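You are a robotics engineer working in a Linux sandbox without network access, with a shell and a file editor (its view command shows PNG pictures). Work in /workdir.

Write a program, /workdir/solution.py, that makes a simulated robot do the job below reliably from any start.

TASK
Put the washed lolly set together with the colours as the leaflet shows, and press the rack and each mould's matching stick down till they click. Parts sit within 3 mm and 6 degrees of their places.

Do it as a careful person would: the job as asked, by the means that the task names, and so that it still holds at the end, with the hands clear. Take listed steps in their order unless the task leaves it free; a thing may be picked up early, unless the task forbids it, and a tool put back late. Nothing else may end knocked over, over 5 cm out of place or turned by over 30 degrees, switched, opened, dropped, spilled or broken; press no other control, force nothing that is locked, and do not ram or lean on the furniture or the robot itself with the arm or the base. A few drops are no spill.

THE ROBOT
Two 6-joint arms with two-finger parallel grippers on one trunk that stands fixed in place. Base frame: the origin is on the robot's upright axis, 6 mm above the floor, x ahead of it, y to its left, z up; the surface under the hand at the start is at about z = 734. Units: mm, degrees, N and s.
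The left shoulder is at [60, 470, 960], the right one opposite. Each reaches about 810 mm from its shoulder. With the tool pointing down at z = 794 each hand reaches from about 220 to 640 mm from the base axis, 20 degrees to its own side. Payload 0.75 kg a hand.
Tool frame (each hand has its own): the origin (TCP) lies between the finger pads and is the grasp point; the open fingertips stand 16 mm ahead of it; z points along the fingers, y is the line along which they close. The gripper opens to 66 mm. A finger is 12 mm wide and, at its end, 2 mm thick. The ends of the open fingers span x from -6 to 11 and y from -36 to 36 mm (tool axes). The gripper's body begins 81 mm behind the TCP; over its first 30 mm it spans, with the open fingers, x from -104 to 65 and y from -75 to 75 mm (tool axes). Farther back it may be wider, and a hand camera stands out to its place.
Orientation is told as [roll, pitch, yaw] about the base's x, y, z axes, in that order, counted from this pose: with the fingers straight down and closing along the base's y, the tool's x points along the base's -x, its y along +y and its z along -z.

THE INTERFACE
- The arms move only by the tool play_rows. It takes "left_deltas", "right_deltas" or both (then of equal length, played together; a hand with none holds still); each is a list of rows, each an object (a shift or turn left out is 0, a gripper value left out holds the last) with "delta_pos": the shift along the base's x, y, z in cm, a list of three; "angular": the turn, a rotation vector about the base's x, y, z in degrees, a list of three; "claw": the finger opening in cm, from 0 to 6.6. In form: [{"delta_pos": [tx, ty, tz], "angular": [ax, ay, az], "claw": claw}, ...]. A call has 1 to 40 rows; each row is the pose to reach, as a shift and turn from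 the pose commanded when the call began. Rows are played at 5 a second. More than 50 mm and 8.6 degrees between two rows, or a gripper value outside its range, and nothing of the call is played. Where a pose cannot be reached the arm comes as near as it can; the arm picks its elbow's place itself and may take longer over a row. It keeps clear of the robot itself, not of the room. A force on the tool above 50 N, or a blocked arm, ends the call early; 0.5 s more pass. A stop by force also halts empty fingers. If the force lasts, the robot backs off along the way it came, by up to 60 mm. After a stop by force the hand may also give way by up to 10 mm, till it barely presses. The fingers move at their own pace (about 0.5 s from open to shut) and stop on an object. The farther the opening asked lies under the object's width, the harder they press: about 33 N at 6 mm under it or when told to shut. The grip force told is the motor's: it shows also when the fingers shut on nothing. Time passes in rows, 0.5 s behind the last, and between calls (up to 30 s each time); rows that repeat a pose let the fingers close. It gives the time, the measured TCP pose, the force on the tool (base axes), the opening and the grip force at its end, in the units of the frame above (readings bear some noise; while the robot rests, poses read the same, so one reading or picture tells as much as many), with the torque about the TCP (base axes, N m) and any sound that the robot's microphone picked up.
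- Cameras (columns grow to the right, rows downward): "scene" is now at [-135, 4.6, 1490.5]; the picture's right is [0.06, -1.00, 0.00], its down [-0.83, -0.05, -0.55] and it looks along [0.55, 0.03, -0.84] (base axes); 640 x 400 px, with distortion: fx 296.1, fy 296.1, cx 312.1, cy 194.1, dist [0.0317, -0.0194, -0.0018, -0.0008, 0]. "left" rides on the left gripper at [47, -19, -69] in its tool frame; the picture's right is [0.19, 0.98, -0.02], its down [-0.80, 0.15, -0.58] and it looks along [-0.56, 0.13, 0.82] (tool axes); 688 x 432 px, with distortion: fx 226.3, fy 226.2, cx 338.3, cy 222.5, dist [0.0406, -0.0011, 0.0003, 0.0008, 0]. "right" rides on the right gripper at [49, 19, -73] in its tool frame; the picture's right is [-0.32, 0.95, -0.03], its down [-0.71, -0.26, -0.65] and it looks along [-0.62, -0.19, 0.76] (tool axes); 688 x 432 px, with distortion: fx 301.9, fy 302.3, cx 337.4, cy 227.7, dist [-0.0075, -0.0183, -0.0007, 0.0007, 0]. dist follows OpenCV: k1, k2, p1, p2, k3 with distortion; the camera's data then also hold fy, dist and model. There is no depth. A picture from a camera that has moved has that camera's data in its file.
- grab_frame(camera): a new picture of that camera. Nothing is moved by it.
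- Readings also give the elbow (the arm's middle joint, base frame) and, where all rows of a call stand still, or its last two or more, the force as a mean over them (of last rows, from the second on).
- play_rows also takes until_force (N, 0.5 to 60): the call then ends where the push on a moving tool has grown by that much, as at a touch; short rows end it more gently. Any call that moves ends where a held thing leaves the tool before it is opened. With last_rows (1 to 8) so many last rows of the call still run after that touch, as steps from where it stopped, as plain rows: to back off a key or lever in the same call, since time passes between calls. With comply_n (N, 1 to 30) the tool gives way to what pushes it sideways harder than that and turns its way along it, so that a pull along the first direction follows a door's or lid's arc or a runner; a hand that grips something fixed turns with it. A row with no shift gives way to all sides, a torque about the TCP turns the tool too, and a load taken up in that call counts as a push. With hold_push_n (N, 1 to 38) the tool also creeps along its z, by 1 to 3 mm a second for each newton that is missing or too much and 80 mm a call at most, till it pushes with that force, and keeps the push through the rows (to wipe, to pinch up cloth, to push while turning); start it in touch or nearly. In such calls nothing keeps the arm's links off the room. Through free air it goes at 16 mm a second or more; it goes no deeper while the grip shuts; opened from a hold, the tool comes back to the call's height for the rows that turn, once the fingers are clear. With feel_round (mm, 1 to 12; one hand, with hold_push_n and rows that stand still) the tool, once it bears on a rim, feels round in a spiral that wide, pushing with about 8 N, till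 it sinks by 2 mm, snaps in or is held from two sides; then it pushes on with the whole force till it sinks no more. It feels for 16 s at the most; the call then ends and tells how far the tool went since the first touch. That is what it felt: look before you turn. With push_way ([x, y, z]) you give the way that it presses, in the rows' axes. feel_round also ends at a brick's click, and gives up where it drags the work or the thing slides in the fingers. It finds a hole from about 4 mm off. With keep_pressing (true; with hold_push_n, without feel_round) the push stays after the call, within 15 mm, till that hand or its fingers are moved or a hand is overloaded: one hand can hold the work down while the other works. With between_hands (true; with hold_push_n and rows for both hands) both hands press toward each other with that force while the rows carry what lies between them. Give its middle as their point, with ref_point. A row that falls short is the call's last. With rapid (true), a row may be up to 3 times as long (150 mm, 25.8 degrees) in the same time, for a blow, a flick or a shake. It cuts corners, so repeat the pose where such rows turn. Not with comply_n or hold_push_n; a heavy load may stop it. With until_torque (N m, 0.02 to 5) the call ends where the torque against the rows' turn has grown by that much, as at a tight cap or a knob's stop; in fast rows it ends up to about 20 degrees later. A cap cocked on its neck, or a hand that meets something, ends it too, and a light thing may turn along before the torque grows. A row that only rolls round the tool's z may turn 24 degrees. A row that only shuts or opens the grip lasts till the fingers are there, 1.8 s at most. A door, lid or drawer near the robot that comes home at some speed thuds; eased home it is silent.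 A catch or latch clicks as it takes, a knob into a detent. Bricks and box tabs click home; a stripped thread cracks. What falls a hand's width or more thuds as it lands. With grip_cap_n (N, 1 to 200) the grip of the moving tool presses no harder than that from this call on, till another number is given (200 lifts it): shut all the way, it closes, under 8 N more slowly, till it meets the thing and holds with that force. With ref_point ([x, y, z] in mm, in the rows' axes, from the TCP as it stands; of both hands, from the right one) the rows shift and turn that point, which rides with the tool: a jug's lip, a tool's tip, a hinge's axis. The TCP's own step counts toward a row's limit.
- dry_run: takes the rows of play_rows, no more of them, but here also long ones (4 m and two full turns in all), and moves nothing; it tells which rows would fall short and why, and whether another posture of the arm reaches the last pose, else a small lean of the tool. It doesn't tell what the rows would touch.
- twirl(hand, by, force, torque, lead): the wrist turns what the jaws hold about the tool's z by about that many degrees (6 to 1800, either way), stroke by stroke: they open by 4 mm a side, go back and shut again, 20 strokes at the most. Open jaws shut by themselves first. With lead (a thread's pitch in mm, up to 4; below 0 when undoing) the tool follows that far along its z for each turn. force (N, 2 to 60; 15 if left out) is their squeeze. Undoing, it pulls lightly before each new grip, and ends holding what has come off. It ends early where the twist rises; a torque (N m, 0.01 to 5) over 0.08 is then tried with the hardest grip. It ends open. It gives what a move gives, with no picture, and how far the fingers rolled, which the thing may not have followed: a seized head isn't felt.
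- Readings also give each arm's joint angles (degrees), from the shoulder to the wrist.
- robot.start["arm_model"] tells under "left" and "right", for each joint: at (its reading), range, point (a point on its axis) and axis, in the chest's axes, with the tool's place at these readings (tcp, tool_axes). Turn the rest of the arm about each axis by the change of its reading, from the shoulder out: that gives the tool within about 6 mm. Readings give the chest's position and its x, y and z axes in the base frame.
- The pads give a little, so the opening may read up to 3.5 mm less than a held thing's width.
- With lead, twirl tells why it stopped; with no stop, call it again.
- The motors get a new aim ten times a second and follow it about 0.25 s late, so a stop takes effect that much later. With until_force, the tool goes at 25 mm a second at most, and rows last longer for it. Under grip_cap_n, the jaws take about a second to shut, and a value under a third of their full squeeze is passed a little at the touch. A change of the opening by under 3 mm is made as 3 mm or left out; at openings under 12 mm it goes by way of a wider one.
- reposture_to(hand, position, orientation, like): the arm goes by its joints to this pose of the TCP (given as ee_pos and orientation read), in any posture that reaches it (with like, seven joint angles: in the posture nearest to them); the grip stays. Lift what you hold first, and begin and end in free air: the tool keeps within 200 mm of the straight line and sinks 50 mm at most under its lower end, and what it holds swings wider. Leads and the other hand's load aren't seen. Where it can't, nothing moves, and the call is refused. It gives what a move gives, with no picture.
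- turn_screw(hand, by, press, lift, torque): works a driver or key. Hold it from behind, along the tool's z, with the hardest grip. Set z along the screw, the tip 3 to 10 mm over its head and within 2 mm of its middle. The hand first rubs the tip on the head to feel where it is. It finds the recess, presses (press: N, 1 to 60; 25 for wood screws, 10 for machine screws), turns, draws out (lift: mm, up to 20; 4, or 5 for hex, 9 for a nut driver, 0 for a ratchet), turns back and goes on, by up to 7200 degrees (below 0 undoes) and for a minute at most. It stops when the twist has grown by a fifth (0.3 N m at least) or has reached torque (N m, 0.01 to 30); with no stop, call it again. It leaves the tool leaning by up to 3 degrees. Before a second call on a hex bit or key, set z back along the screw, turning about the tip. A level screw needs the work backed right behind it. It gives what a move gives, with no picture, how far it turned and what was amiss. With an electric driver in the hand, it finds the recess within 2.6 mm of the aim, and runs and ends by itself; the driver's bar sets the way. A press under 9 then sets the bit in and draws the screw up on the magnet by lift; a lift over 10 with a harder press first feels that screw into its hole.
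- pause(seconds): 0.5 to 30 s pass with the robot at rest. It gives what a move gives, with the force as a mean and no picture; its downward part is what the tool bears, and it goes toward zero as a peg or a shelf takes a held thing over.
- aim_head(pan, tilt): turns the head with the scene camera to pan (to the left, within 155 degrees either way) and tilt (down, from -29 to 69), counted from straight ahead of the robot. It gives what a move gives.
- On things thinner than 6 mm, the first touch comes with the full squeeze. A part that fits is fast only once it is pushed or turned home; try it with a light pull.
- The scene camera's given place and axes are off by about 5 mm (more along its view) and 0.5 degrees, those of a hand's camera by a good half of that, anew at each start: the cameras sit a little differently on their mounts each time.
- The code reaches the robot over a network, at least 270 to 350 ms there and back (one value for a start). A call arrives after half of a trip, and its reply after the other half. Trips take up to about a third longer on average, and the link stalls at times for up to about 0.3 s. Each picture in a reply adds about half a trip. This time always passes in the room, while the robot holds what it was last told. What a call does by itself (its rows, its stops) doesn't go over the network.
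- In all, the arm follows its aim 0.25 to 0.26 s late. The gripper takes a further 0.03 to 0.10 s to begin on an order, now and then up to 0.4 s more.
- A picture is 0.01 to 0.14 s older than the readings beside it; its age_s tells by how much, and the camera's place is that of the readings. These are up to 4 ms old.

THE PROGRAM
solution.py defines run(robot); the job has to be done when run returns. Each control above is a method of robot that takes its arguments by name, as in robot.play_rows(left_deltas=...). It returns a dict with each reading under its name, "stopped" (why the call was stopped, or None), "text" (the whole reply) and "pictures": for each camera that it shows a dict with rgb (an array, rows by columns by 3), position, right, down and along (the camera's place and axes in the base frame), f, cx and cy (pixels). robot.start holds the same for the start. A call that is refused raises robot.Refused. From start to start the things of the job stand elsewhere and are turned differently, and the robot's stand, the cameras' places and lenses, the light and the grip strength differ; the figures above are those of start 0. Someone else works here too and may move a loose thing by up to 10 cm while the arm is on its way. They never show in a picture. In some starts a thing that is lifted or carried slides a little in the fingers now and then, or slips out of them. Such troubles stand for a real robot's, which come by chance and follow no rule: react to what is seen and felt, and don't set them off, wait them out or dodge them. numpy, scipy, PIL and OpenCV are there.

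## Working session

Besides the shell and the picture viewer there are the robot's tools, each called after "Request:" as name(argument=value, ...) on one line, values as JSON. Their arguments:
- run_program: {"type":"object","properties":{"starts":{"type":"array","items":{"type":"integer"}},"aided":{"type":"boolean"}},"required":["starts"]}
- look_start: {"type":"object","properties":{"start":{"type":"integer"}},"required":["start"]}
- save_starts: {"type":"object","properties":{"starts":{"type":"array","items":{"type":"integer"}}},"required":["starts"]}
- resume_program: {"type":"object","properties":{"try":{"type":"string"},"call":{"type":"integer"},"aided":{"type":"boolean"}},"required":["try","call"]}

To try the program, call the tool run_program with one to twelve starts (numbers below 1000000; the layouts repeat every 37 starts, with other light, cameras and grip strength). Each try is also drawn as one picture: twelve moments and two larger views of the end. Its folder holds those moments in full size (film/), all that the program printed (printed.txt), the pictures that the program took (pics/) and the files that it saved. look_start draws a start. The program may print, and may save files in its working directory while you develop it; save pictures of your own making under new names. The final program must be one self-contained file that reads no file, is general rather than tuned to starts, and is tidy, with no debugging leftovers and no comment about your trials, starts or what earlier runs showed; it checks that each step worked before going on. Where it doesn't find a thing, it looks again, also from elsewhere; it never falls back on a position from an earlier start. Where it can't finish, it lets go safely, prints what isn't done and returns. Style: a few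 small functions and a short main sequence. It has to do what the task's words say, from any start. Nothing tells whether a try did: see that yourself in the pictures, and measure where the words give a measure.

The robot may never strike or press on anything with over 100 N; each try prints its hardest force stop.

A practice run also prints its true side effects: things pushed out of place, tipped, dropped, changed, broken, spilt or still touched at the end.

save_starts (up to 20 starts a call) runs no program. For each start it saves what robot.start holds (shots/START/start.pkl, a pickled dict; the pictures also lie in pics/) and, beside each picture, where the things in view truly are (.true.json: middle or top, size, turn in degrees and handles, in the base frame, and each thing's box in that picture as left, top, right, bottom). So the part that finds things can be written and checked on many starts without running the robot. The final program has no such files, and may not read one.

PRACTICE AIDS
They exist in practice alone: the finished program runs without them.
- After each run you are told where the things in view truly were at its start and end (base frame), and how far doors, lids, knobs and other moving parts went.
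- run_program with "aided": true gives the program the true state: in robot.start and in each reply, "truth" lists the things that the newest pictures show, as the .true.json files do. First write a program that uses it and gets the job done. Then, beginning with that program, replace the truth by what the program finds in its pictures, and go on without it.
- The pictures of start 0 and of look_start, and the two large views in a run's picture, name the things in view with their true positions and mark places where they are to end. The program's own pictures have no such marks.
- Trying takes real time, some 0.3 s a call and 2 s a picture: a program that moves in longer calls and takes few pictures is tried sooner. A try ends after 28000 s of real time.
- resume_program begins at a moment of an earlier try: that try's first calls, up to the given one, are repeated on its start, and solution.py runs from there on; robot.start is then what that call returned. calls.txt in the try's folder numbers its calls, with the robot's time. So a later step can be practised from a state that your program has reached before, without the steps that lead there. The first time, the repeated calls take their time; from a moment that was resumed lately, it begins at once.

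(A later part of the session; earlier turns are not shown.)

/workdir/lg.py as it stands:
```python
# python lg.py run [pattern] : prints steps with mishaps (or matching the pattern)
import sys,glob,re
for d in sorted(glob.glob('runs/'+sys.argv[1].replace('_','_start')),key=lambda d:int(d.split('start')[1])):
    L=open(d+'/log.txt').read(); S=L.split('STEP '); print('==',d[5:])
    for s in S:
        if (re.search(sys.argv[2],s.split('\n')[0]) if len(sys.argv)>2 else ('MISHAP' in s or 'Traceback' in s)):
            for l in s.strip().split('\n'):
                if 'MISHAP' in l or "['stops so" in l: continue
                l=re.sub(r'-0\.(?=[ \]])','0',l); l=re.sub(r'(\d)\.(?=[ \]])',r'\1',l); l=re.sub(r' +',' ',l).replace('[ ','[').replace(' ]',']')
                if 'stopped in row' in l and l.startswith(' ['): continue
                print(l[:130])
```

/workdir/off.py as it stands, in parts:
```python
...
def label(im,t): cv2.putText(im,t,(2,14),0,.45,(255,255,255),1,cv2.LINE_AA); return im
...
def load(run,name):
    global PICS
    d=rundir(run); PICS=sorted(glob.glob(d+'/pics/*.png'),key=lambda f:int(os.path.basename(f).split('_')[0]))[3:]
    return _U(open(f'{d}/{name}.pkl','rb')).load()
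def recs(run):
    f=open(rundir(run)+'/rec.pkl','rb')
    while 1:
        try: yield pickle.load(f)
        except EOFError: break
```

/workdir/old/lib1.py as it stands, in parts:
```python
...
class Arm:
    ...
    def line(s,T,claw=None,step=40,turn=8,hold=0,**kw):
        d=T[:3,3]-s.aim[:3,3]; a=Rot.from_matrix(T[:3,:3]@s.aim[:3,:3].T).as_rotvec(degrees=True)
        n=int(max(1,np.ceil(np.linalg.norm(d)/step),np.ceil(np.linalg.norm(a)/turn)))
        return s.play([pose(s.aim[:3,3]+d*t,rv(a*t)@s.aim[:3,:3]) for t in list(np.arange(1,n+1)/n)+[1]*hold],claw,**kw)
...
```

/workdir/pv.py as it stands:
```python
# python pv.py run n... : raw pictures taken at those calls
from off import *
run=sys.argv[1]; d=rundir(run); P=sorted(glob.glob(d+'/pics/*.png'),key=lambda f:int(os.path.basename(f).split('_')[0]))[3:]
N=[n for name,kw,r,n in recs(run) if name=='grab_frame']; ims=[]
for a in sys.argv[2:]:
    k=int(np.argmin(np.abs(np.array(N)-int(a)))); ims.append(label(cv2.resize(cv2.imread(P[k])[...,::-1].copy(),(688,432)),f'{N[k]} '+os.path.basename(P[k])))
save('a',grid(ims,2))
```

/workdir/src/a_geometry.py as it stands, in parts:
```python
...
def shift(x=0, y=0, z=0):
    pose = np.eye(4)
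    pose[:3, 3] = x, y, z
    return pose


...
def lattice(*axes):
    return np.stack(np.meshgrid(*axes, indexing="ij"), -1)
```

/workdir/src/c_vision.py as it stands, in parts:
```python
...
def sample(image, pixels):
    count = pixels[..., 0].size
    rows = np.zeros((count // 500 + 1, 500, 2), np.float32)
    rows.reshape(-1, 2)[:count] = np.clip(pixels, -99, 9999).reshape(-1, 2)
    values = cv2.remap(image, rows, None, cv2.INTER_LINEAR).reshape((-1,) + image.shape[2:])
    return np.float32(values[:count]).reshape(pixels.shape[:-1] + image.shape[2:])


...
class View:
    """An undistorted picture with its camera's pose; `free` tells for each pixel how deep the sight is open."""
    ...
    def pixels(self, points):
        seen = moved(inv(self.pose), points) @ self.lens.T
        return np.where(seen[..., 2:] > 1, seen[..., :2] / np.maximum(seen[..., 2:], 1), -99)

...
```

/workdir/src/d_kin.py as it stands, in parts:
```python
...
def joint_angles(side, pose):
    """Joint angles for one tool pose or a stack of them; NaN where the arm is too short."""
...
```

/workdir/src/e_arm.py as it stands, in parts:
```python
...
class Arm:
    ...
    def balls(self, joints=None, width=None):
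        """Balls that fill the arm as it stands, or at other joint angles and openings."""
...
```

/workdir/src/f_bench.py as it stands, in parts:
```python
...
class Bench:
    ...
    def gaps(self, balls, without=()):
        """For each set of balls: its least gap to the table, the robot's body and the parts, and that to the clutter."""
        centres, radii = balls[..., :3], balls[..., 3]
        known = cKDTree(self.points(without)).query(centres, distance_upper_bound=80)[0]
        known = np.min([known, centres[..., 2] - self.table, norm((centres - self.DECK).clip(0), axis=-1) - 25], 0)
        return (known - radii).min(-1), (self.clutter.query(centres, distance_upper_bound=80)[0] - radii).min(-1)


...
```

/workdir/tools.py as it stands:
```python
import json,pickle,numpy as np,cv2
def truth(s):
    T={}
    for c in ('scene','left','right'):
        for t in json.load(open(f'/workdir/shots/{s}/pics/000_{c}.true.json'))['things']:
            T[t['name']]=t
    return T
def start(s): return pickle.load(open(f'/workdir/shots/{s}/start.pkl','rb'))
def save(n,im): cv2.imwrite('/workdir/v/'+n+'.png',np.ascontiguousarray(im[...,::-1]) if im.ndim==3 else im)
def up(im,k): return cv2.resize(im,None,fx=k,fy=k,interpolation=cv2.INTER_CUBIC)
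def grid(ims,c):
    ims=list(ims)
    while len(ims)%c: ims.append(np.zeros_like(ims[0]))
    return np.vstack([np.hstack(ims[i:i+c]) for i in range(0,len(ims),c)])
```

View /workdir/v/a.png

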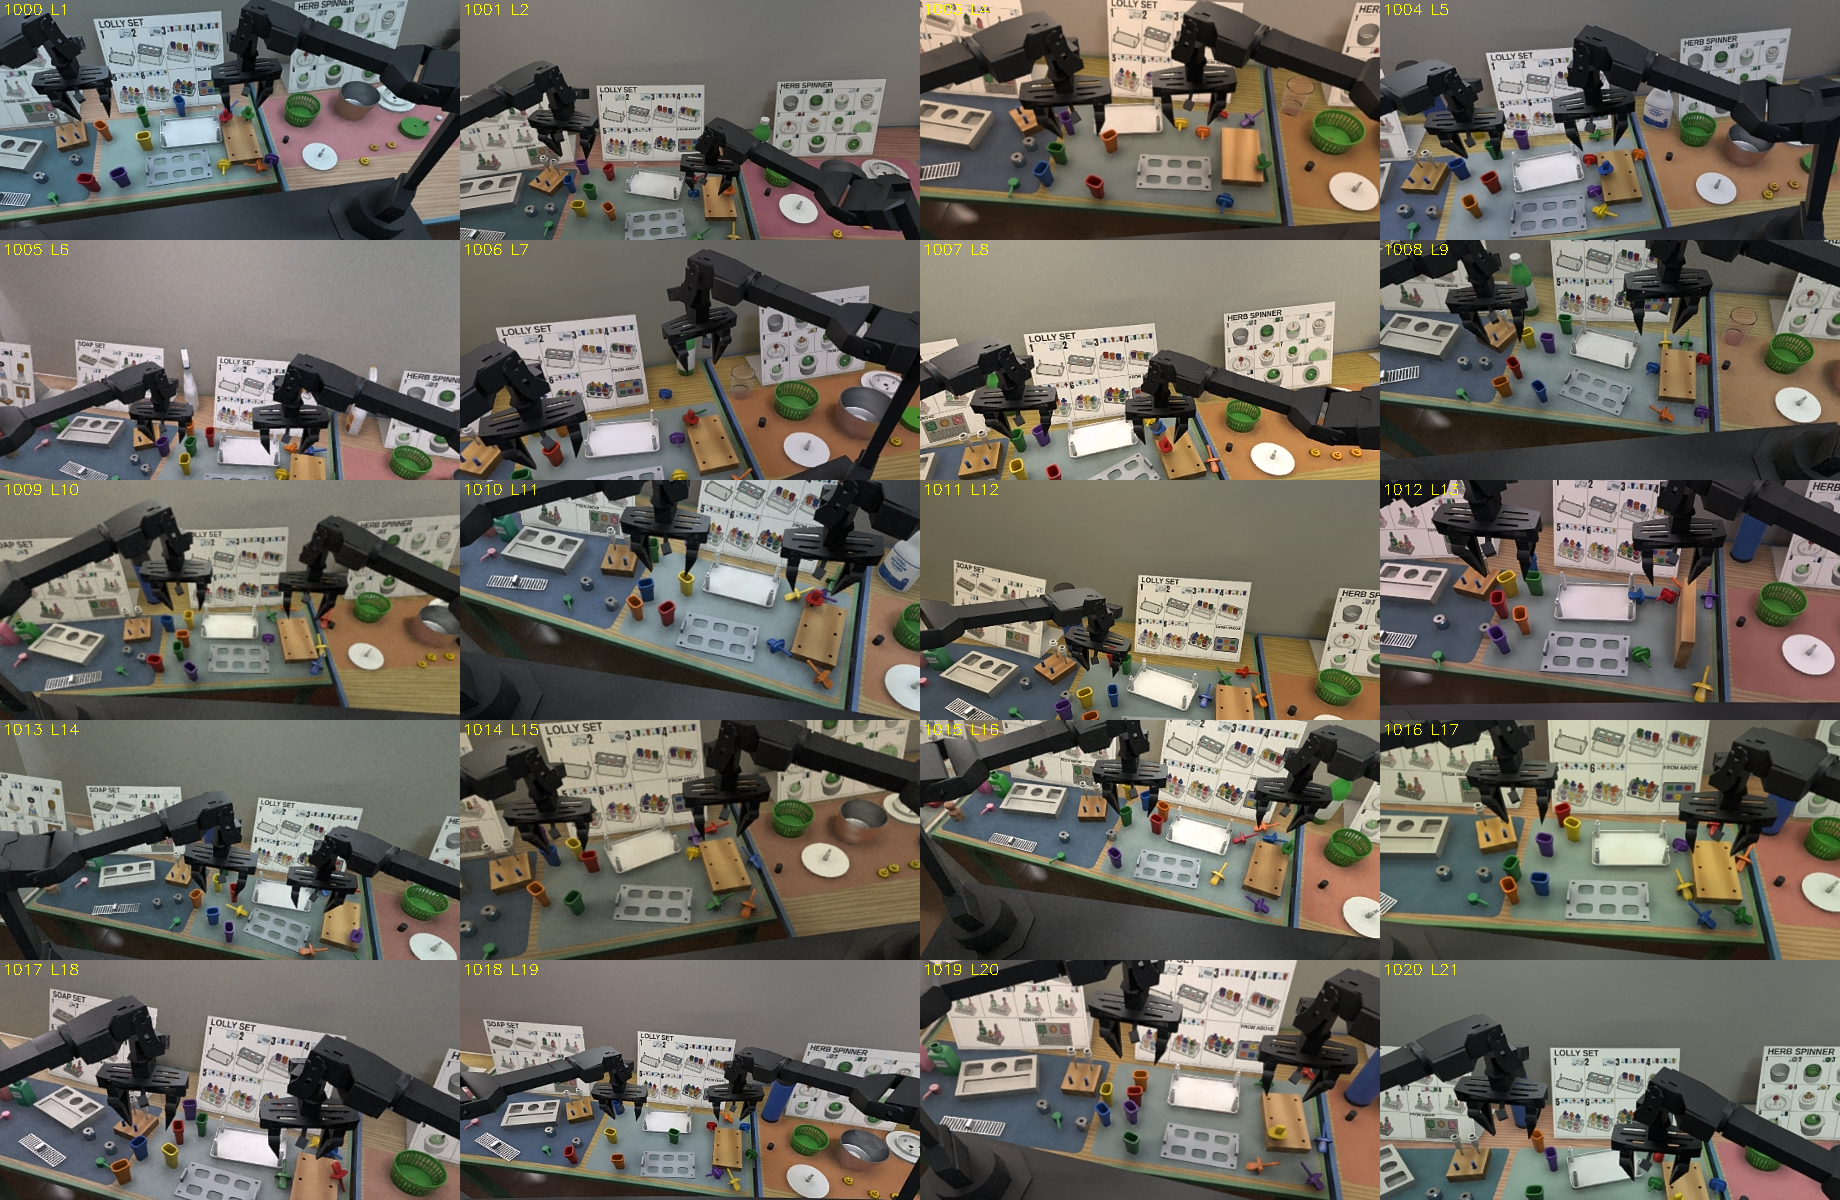

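```bash
cd /workdir && ls runs | tr '\n' ' '; ls runs/025_start26 | grep -v -E '^(at|see|mis)[0-9]' ; grep -rlE 'flask|tumbler' runs/*/ --include=*.txt --include=*.json | head; python lg.py 025_26 'red stick'; python cj.py 025_26 491 536
```

```text
002_start1 004_start0 005_start1 005_start20 005_start3 006_start0 006_start10 006_start13 006_start35 007_start0 008_start0 009_start0 010_start0 011_start0 012_start0 013_start0 014_start0 015_start0 016_start0 017_start0 018_start0 019_start0 020_start0 020_start13 021_start1 021_start19 021_start21 021_start22 021_start26 021_start27 021_start30 021_start33 021_start34 021_start35 021_start36 021_start4 022_start0 023_start0 023_start2 023_start3 024_start1 024_start13 024_start19 024_start2 024_start21 024_start22 024_start27 024_start3 024_start30 024_start34 024_start36 024_start4 025_start1 025_start13 025_start19 025_start22 025_start26 025_start30 025_start33 025_start34 025_start35 025_start4 026_start22 calls.txt
film
film.png
log.txt
look.pkl
pics
printed.txt
rec.pkl
solution.py
== 025_start26
put_in red stick 491 1005.4
 pick red stick right 28.4 1890 [0.5 0.6 -0.6 544.9 -282 780.2]
 see red stick 1 0.9 [-0.8 0.4 -1.1 0 0 0] 493
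 see red stick 1 0.83 [0.1 -0.3 0.7 0 0 0] 495
 shut right red stick 6.2 7.7 0 [-0.4 -0.2 -0.4 0.1 0 0.2] 498 1020.9
 meet 13.4 9 [0.2 0.4 0.9]
 see red stick 2 0.97 [-0.5 -0.7 0.4 -0.3 -0.5 4.5] 505
 see red stick 3 0.98 [0 -0.1 0 0 0 0.2] 507
 shut left red stick 10.9 11.9 0 [-0.6 -0.8 -0.7 -0.2 0.1 -0.1] 510 1052.4
 see rack 2 0.99 [-0.2 -0.3 0 0 0 0] 518
 see red stick 2 0.89 [0.1 0 0.2 -0.4 -0.5 0.5] 518
 down [0.5 0 3.4 0.1 -0.1 -0.1] [6 -10.6 10.5]
 [531 t1095.4] None ['heard: snap']
 pressed True [-0.9 0.2 0.8 0 0.4 0.2] [-5.9 11.6 3.4]
 see rack 2 0.97 [-1.3 0.5 0 0 0 0.3] 536
 see red stick 2 1.0 [0 0.4 -0.4 -0.1 -0.1 -0.3] 536
SEATED red stick [0.3 -0.2 0.4 -0.1 0.3 -0.4] 536 1100.0
492 r 18 p [ 529 -321  830] q [   4.9   28.7  120.2  116.5   37.5 -153.9] trail [ 0.2  0.2  0.9  0.7 -0.2 -0.6] F [-8  1  3] 20.2
494 r 5 p [ 545 -304  805] q [   7.4   34.3  115.   118.5   35.7 -153.6] trail [-0.   0.5  0.8  1.2  0.3 -1.2] F [-9 -2  4] 20.2
496 r 4 p [ 556 -289  790] q [   9.2   38.2  111.   119.9   35.  -153.8] trail [-0.2  0.6  0.9  1.1  0.6 -1.4] F [-8 -2  4] 20.2
497 r 2 p [ 556 -288  790] q [   9.4   38.2  111.   120.    34.9 -153.9] trail [-0.1  0.6  1.   1.2  0.4 -1.5] F [-7 -2  4] 20.2
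498 r 2 p [ 557 -288  790] q [   9.4   38.2  110.8  119.8   34.8 -153.7] trail [-0.1  0.6  0.9  1.   0.3 -1.3] F [-9 -2  4] 6.2
499 r 7 p [ 556 -286  849] q [   9.4   29.1  111.6  107.1   31.6 -138.8] trail [ 0.1  2.6 -0.1  2.   0.1 -2.1] F [10  1 -6] 6.4
500 l 24 p [ 312  472 1067] q [  1.3 -21.1 110.   -2.2  89.7  -2.7] trail [ 0.3  0.8  0.9 -0.4 -0.7  0.4] F [ 8 -1  4] 20.7
501 r 21 p [ 440 -122  857] q [  34.3   27.1   98.2   37.7   37.1 -143.1] trail [-0.5  2.2  0.9  1.2 -0.3 -0.9] F [-1 -2 -4] 6.4
502 r 20 p [408 -32 923] q [  57.3   26.3   85.5  -24.9   42.4 -147.5] trail [-0.3  2.6  0.5  0.8 -0.  -0.5] F [ 0 -1 -5] 6.4
504 l 21 p [ 429   32 1011] q [ 40.7  33.4  55.9  28.   76.  -25.7] trail [-0.   0.2  1.8 -0.7 -1.1 -0.1] F [-12  11  -5] 24.6
506 l 5 p [418  15 988] q [ 43.   34.1  59.   28.   71.3 -21.2] trail [ 0.   0.   1.1 -0.5 -0.9 -0.2] F [ 2 -2  5] 24.6
508 l 4 p [416   2 968] q [ 44.1  36.2  59.4  28.4  68.3 -21.1] trail [-0.1 -0.1  1.1 -0.4 -1.  -0.2] F [ 2 -2  5] 24.6
509 l 2 p [416   2 965] q [ 44.1  36.3  59.6  28.3  68.1 -21.5] trail [-0.1 -0.1  1.3 -0.2 -1.1 -0.4] F [ 3 -2  3] 24.6
510 l 2 p [416   2 965] q [ 44.1  36.3  59.6  28.4  68.1 -21.6] trail [-0.1 -0.   1.3 -0.1 -1.1 -0.5] F [-2  3  4] 10.9
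511 r 2 p [409 -32 923] q [  57.4   26.3   85.4  -25.2   42.5 -147.5] trail [-0.3  2.7  0.4  0.5  0.1 -0.5] F [ 1  2 -3] 16.5
512 r 6 p [376 -48 972] q [  59.7   17.6   89.2  -24.    48.  -147.9] trail [-0.3  2.4 -0.3  0.7  0.3 -0.5] F [ 7 10  0] 16.5
513 r 26 p [ 413 -319 1026] q [ 28.3  -2.5 100.8 -10.6  70.5 -70.4] trail [ 0.5  1.6  0.1  0.  -0.4 -0.2] F [7 4 2] 16.5
514 r 25 p [ 302 -468 1060] q [ -1.2 -21.1 111.4   1.9  91.5   0.7] trail [ 0.4  0.9  0.3 -0.4 -0.7 -0. ] F [9 1 4] 16.5
515 l 10 p [386 -43 916] q [59.5 52.1 35.3 -6.  82.7 18.7] trail [ 0.1 -0.7  3.6 -0.4 -2.1  0.3] F [-8 14  0] 10.6
516 r 22 p [ 321 -159  948] q [ 46.5  -4.3 124.3  15.3  27.7 -47.7] trail [-0.3  0.   0.5  0.6 -0.6 -0.7] F [1 1 6] 66.1
519 l 2 p [387 -45 912] q [59.5 53.7 32.9 -6.  83.9 17.5] trail [ 0.4 -0.5  3.2 -0.6 -1.7  0.6] F [-12  20   0] 10.6
520 l 8 p [389 -45 862] q [59.3 54.4 41.2 -6.2 74.8 17.9] trail [ 0.3 -0.1  1.6 -0.6 -0.9  0.4] F [-1  3  2] 10.9
521 l 2 p [389 -45 862] q [59.3 54.4 41.1 -6.2 74.9 17.9] trail [ 0.  -0.   1.4 -0.9 -0.9  0.4] F [-9 16  2] 10.6
522 l 2 p [388 -44 861] q [59.4 54.5 40.9 -6.  75.5 18.1] trail [-0.   0.1  1.1 -0.7 -0.7  0.5] F [-10  18   2] 10.6
523 l 2 p [388 -46 861] q [59.4 54.4 41.3 -6.  74.7 18. ] trail [ 0.  -0.1  1.5 -0.5 -1.   0.7] F [-3  5  5] 10.6
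524 l 2 p [388 -46 861] q [59.4 54.4 41.3 -6.  74.7 17.9] trail [ 0.  -0.1  1.4 -0.4 -1.6  0.6] F [ 2 -3  6] 10.6
525 l 2 p [386 -44 860] q [59.5 54.5 41.3 -6.2 75.3 17.8] trail [ 0.1 -0.   1.4 -0.5 -1.1  0.5] F [-7 14  2] 10.6
526 l 2 p [387 -45 859] q [59.5 54.3 41.6 -6.2 74.7 17.9] trail [ 0.4 -0.1  1.7 -0.5 -0.9  0.3] F [-3  3  4] 10.6
527 l 2 p [389 -46 860] q [59.5 54.6 41.2 -6.3 74.6 18.1] trail [ 0.4  0.1  1.2 -0.6 -0.9  0.5] F [ 2 -5  3] 10.6
528 l 2 p [388 -45 858] q [59.5 54.3 41.9 -6.2 74.2 18. ] trail [ 0.4 -0.2  2.  -0.8 -2.1  0.6] F [  7 -14   9] 10.6
529 l 4 p [388 -45 853] q [59.5 54.4 42.7 -6.3 73.1 18.1] trail [ 0.4 -0.2  1.6 -1.  -1.3  0.4] F [  6 -11  10] 10.6
530 l 2 p [388 -45 853] q [59.4 54.4 42.7 -6.2 73.1 18.1] trail [ 0.4 -0.7  1.2 -1.  -1.4  0.5] F [-3  5  8] 10.6
531 l 2 p [388 -44 850] q [59.4 54.4 43.2 -6.  72.7 18.2] trail [ 0.3 -1.2  1.4 -0.8 -1.9  0.6] F [ 1 -2 13] 10.6 heard: snap
532 l 1 p [387 -44 850] q [59.4 54.6 42.8 -6.  73.3 18.2] trail [ 0.3  0.   1.6 -0.7 -1.1  0.5] F [-6 12  3] 10.6
533 l 2 p [386 -43 847] q [59.4 54.9 42.8 -5.9 73.5 18.2] trail [ 0.4  0.3  1.6 -0.6 -0.9  0.5] F [-10  18   0] 20.7
534 l 7 p [379 -36 905] q [59.6 50.3 40.4 -5.7 80.9 18.2] trail [ 0.   2.5  3.  -0.7 -1.8  0.6] F [ 1 -1 -5] 20.7
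```

```bash
cd /workdir && python pv.py 025_26 493 495 503 505 518 536 && cat > t21.py <<'E'
# python t21.py run pickle a b : gaps of the commanded rows to block/parts
from off import *
run,pk,a,b=sys.argv[1],sys.argv[2],int(sys.argv[3]),int(sys.argv[4]); B=load(run,pk)['bench']; aim={}
print('block',B.block.min(0),B.block.max(0))
tree=cKDTree(B.block)
def rd(r,n):
    P=shift(*r[n+'_ee_pos']); P[:3,:3]=Rotation.from_euler('xyz',r[n+'_orientation'],True).as_matrix()*(-1,1,-1); return P
last={}
for name,kw,r,n in recs(run):
    if name=='start':
        for h in('left','right'): last[h]=rd(r,h)
    if name=='play_rows' and isinstance(r,dict):
        h='left' if 'left_deltas' in kw else 'right'; arm=B.arms[h=='right']
        if a<=n<=b:
            out=[]
            for row in kw[h+'_deltas']:
                P=last[h].copy(); P[:3,3]+=np.array(row['delta_pos'])*10; P[:3,:3]=Rotation.from_rotvec(row['angular'],degrees=True).as_matrix()@P[:3,:3]
                bl=arm.balls(joint_angles(arm.side,P),r[h+'_gripper_width']); g=tree.query(bl[:,:3])[0]-bl[:,3]; out.append((round(g.min()),int(g.argmin())))
            print(n,h,out)
        last[h]=rd(r,h)
E
python t21.py 025_26 at491 491 540
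```

```text
block [ 309.97 -266.41  744.44] [ 511.06 -195.91  859.  ]
492 right [(122, 21), (127, 21), (133, 21), (137, 21), (132, 2), (113, 2), (97, 2), (87, 2), (70, 2), (52, 2), (36, 2), (29, 1), (30, 0), (39, 0), (42, 3), (40, 3), (37, 3), (37, 3)]
494 right [(33, 3), (28, 6), (23, 11), (21, 11), (21, 11)]
496 right [(20, 11), (15, 13), (13, 13), (13, 13)]
497 right [(13, 13), (13, 13)]
498 right [(19, 15), (19, 15)]
499 right [(19, 15), (19, 15), (19, 15), (21, 13), (21, 13), (22, 13), (22, 13)]
500 left [(187, 38), (193, 38), (203, 38), (217, 38), (236, 38), (259, 38), (286, 38), (316, 38), (348, 38), (382, 38), (416, 38), (450, 38), (483, 38), (514, 38), (542, 38), (566, 38), (587, 38), (604, 38), (618, 38), (628, 38), (635, 38), (639, 38), (640, 38), (640, 38)]
501 right [(21, 15), (18, 15), (15, 15), (11, 15), (7, 15), (4, 15), (-4, 16), (-7, 16), (-8, 16), (-6, 18), (-7, 16), (-5, 16), (-2, 18), (0, 44), (1, 42), (2, 42), (4, 42), (6, 42), (8, 42), (13, 42), (18, 42)]
502 right [(22, 42), (30, 42), (39, 42), (49, 42), (60, 42), (71, 42), (83, 42), (88, 46), (90, 46), (94, 46), (97, 46), (100, 46), (103, 46), (106, 46), (109, 46), (111, 46), (113, 46), (114, 46), (114, 46), (114, 46)]
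504 left [(649, 38), (646, 38), (640, 38), (631, 38), (619, 38), (605, 38), (588, 38), (561, 19), (532, 19), (500, 19), (467, 19), (434, 19), (402, 19), (371, 19), (344, 19), (321, 19), (302, 19), (289, 19), (280, 19), (278, 19), (278, 19)]
506 left [(271, 19), (261, 19), (251, 19), (247, 19), (247, 19)]
508 left [(243, 19), (232, 19), (226, 19), (226, 19)]
509 left [(227, 19), (227, 19)]
510 left [(229, 19), (229, 19)]
511 right [(111, 46), (111, 46)]
512 right [(111, 46), (119, 46), (131, 46), (141, 46), (146, 46), (146, 46)]
513 right [(152, 46), (152, 46), (152, 46), (152, 46), (153, 46), (153, 46), (154, 46), (155, 46), (156, 46), (157, 46), (157, 0), (151, 0), (145, 0), (139, 0), (134, 0), (131, 0), (128, 0), (127, 0), (128, 0), (129, 0), (132, 0), (134, 0), (138, 0), (144, 0), (150, 0), (158, 0)]
514 right [(173, 0), (181, 0), (189, 0), (198, 0), (206, 0), (215, 0), (223, 0), (230, 0), (238, 0), (244, 0), (251, 0), (256, 0), (262, 0), (267, 0), (271, 0), (275, 0), (278, 0), (281, 0), (283, 0), (285, 0), (287, 0), (288, 0), (288, 0), (289, 0), (289, 0)]
515 left [(227, 19), (220, 19), (209, 19), (197, 19), (187, 19), (179, 19), (173, 19), (169, 19), (168, 22), (168, 22)]
516 right [(270, 0), (266, 0), (258, 0), (248, 0), (235, 0), (219, 0), (202, 0), (183, 0), (163, 0), (143, 0), (125, 0), (109, 2), (97, 2), (88, 2), (81, 2), (76, 2), (74, 2), (76, 2), (79, 2), (81, 2), (82, 2), (82, 2)]
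519 left [(161, 38), (161, 38)]
520 left [(170, 19), (167, 19), (164, 38), (136, 38), (130, 38), (126, 38), (124, 38), (124, 38)]
521 left [(125, 38), (125, 38)]
522 left [(127, 38), (127, 38)]
523 left [(126, 38), (126, 38)]
524 left [(127, 38), (127, 38)]
525 left [(126, 38), (126, 38)]
526 left [(127, 38), (127, 38)]
527 left [(126, 38), (126, 38)]
528 left [(126, 38), (126, 38)]
529 left [(124, 38), (122, 38), (121, 38), (121, 38)]
530 left [(119, 38), (119, 38)]
531 left [(119, 38), (119, 38)]
532 left [(128, 38)]
533 left [(122, 38), (122, 38)]
534 left [(137, 38), (146, 38), (157, 38), (164, 22), (168, 19), (170, 19), (170, 19)]
537 left [(160, 38), (166, 38), (176, 38), (190, 38), (208, 38), (229, 38), (254, 38), (283, 38), (313, 38), (346, 38), (380, 38), (414, 38), (447, 38), (479, 38), (509, 38), (536, 38), (560, 38), (580, 38), (597, 38), (611, 38), (622, 38), (629, 38), (635, 38), (638, 38), (639, 38), (639, 38)]
538 right [(95, 2), (94, 2), (92, 2), (91, 2), (93, 2), (99, 2), (106, 2), (114, 2), (126, 2), (142, 2), (160, 0), (178, 0), (198, 0), (216, 0), (234, 0), (249, 0), (262, 0), (272, 0), (280, 0), (284, 0), (286, 0), (286, 0)]
```

View /workdir/v/a.png

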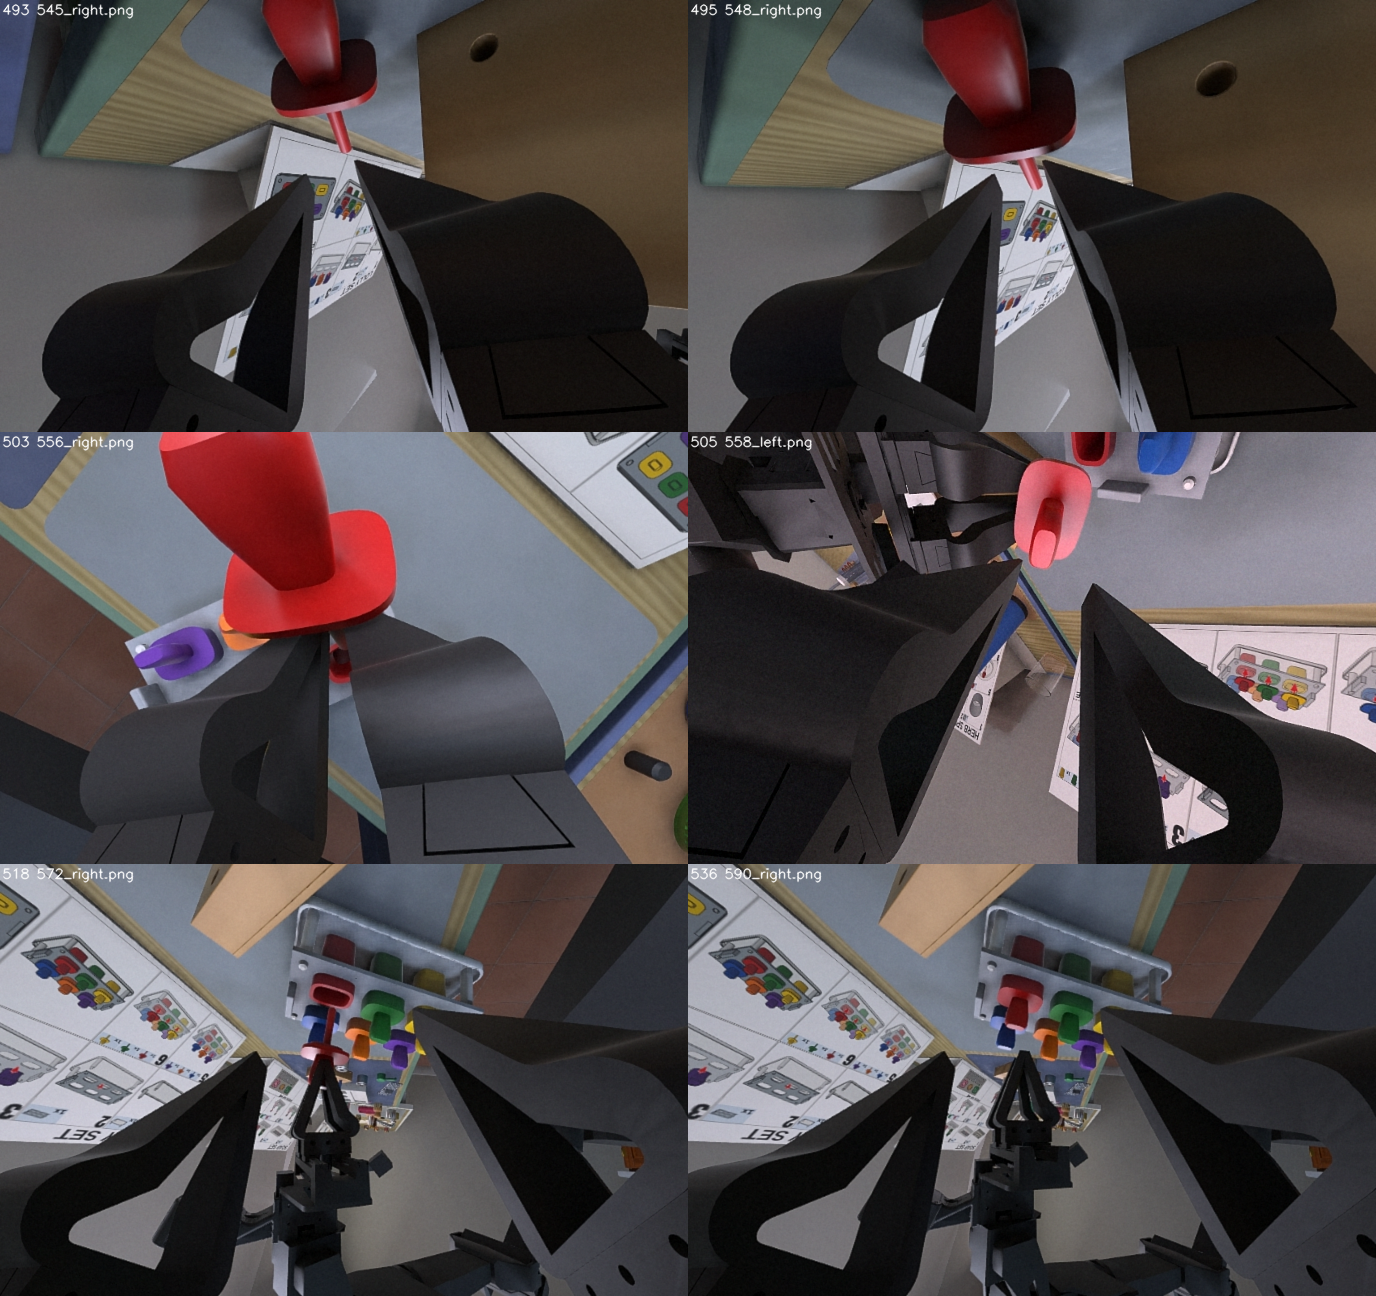

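```bash
cd /workdir && cat > t22.py <<'E'
from off import *
B=load('025_26','at491')['bench']; arm=B.arms[1]
print('gaps at start of 501',B.gaps(arm.balls(np.array([9.4,29.1,111.6,107.1,31.6,-138.8]),6)))
F=[]
for d in sorted(glob.glob('runs/02[35]_*')):
    run=d[5:]
    for name,kw,r,n in recs(run):
        if name=='play_rows' and isinstance(r,dict):
            h='left' if 'left_deltas' in kw else 'right'; f=r[h+'_contact_force']; p=r[h+'_ee_pos']
            F.append((p[2],f[2]))
            if f[2]>11 and p[2]>865: print(run,n,h,len(kw[h+'_deltas']),np.round(p),f,r[h+'_gripper_width'])
F=np.array(F); print(len(F),np.percentile(F[F[:,0]>865,1],[0,1,50,99,99.9,100]))
E
python t22.py; cat runs/02[35]_*/log.txt | grep LAG | awk '{print}' | wc -l;  cat runs/02[35]_*/log.txt | grep LAG | sed 's/ \+/ /g' | grep -E '\] [0-9] \[' | head -40
```

```text
gaps at start of 501 (np.float64(20.619448633505897), np.float64(-13.488206046868953))
025_start13 271 left 31 [398. -32. 911.] [9.4, -7.6, 13.7] 33.3
025_start13 272 left 2 [398. -32. 911.] [7.9, -7.3, 14.0] 33.3
025_start22 163 left 8 [599.  -8. 896.] [5.0, -0.8, 19.3] 48.0
025_start22 164 left 2 [599.  -8. 896.] [5.6, -2.5, 19.3] 48.0
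4582 [-12.2   -6.5   -0.2    4.7   13.85  19.3 ]
37
 LAG right [ 3.2 3. 11.4] 4 [-6.3 -2.3 37.9] 444
 LAG right [ 3.9 -7.6 -7.1] 6 [-2. -0.8 -6.6] 465
 LAG left [ -6. 2. -10.4] 4 [ 5.7 -3.9 1. ] 257
 LAG left [ 3.7 -0.3 14.9] 5 [-5.3 3.4 -3.1] 269
 LAG left [ -5.6 25.2 -22.1] 6 [-0.1 -1. -5.2] 274
 LAG left [-2.1 22.9 -8.1] 5 [-5.3 5.7 7.1] 277
 LAG left [ -6. 25.7 -23.7] 5 [ 0.7 -0.5 -4.9] 280
 LAG left [ -6. 21.2 -22.2] 7 [-10.4 6. 0.3] 283
 LAG left [ -8.2 21.5 -18.6] 3 [10.7 -7.5 -3.4] 286
 LAG left [-17.7 24.3 -43.8] 3 [ 3.6 -3.8 -4.3] 289
 LAG left [-23.1 6.1 -37.5] 3 [-6. -1.1 -3.7] 293
 LAG left [-22.4 4.1 -36.2] 3 [-6.1 -0.6 -4.2] 296
 LAG left [-22.1 4.7 -37.9] 3 [-5.1 -1. -4.5] 299
 LAG left [-23.4 19. -18.5] 3 [-4.6 4.3 -0.1] 305
 LAG left [-24.3 20.3 -18.7] 3 [-4.4 5.5 0. ] 308
 LAG left [ 9.4 -2.5 42.2] 7 [ 5. -0.8 19.3] 163
 LAG left [ -0.5 2.6 -17.3] 6 [ -0.5 2.4 -12.2] 244
 LAG left [-1.3 5.8 -8.6] 5 [-1.8 0.7 -5.4] 375
 LAG left [-0.1 -2.3 9.3] 6 [ 0.7 -0.7 15.1] 404
 LAG left [-0.3 2.9 -8.9] 6 [-0.8 2.6 -6.9] 412
 LAG left [-1. 2.1 -9.4] 5 [-1.6 1.7 -5.9] 450
 LAG left [ 2.2 -0.2 9.7] 4 [-12.7 5.8 8.3] 321
 LAG left [ 5.6 -3.3 27.2] 4 [-16.3 4.6 19.7] 323
 LAG left [ -0.2 3.6 -10.6] 6 [14.5 -7.8 -4. ] 326
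 LAG right [-1.9 -2.8 -9.8] 6 [-1.2 -1.2 -5.6] 486
```

```bash
cd /workdir && cat > t23.py <<'E'
from off import *
ims=[]
for s in map(int,sys.argv[1:]):
    v=View(start(s)['pictures']['scene']); T=truth(s); z=T['lolly rack']['foot_top_z'][0]; m=T['lolly rack']['centre'][1]
    cells=lattice(np.arange(900,250,-3.),np.arange(750,-750,-3.),[z])[:,:,0]
    im=np.uint8(sample(v.image,v.pixels(cells)))
    px=lambda x,y:(int((750-y)/3),int((900-x)/3))
    for sg in(1,-1):
        cv2.line(im,px(620,0),px(620-140,700*sg),(255,0,0),1)
        cv2.line(im,px(300,m+sg*385),px(600,m+sg*385),(0,255,255),1)
    cv2.line(im,px(450,700),px(450,-700),(255,255,0),1)
    ims.append(label(im,f'{s} L{s%37}'))
save('a',grid(ims,4))
E
python t23.py 26 34 1001 1003 1004 1005 1006 1008 1010 1012 1015 1016 1018 1019 1021 1022 1023 1024 1025 1026 1027 1028 1029 1030 1031 1032 1033 1034
```

```text
(no output)
```

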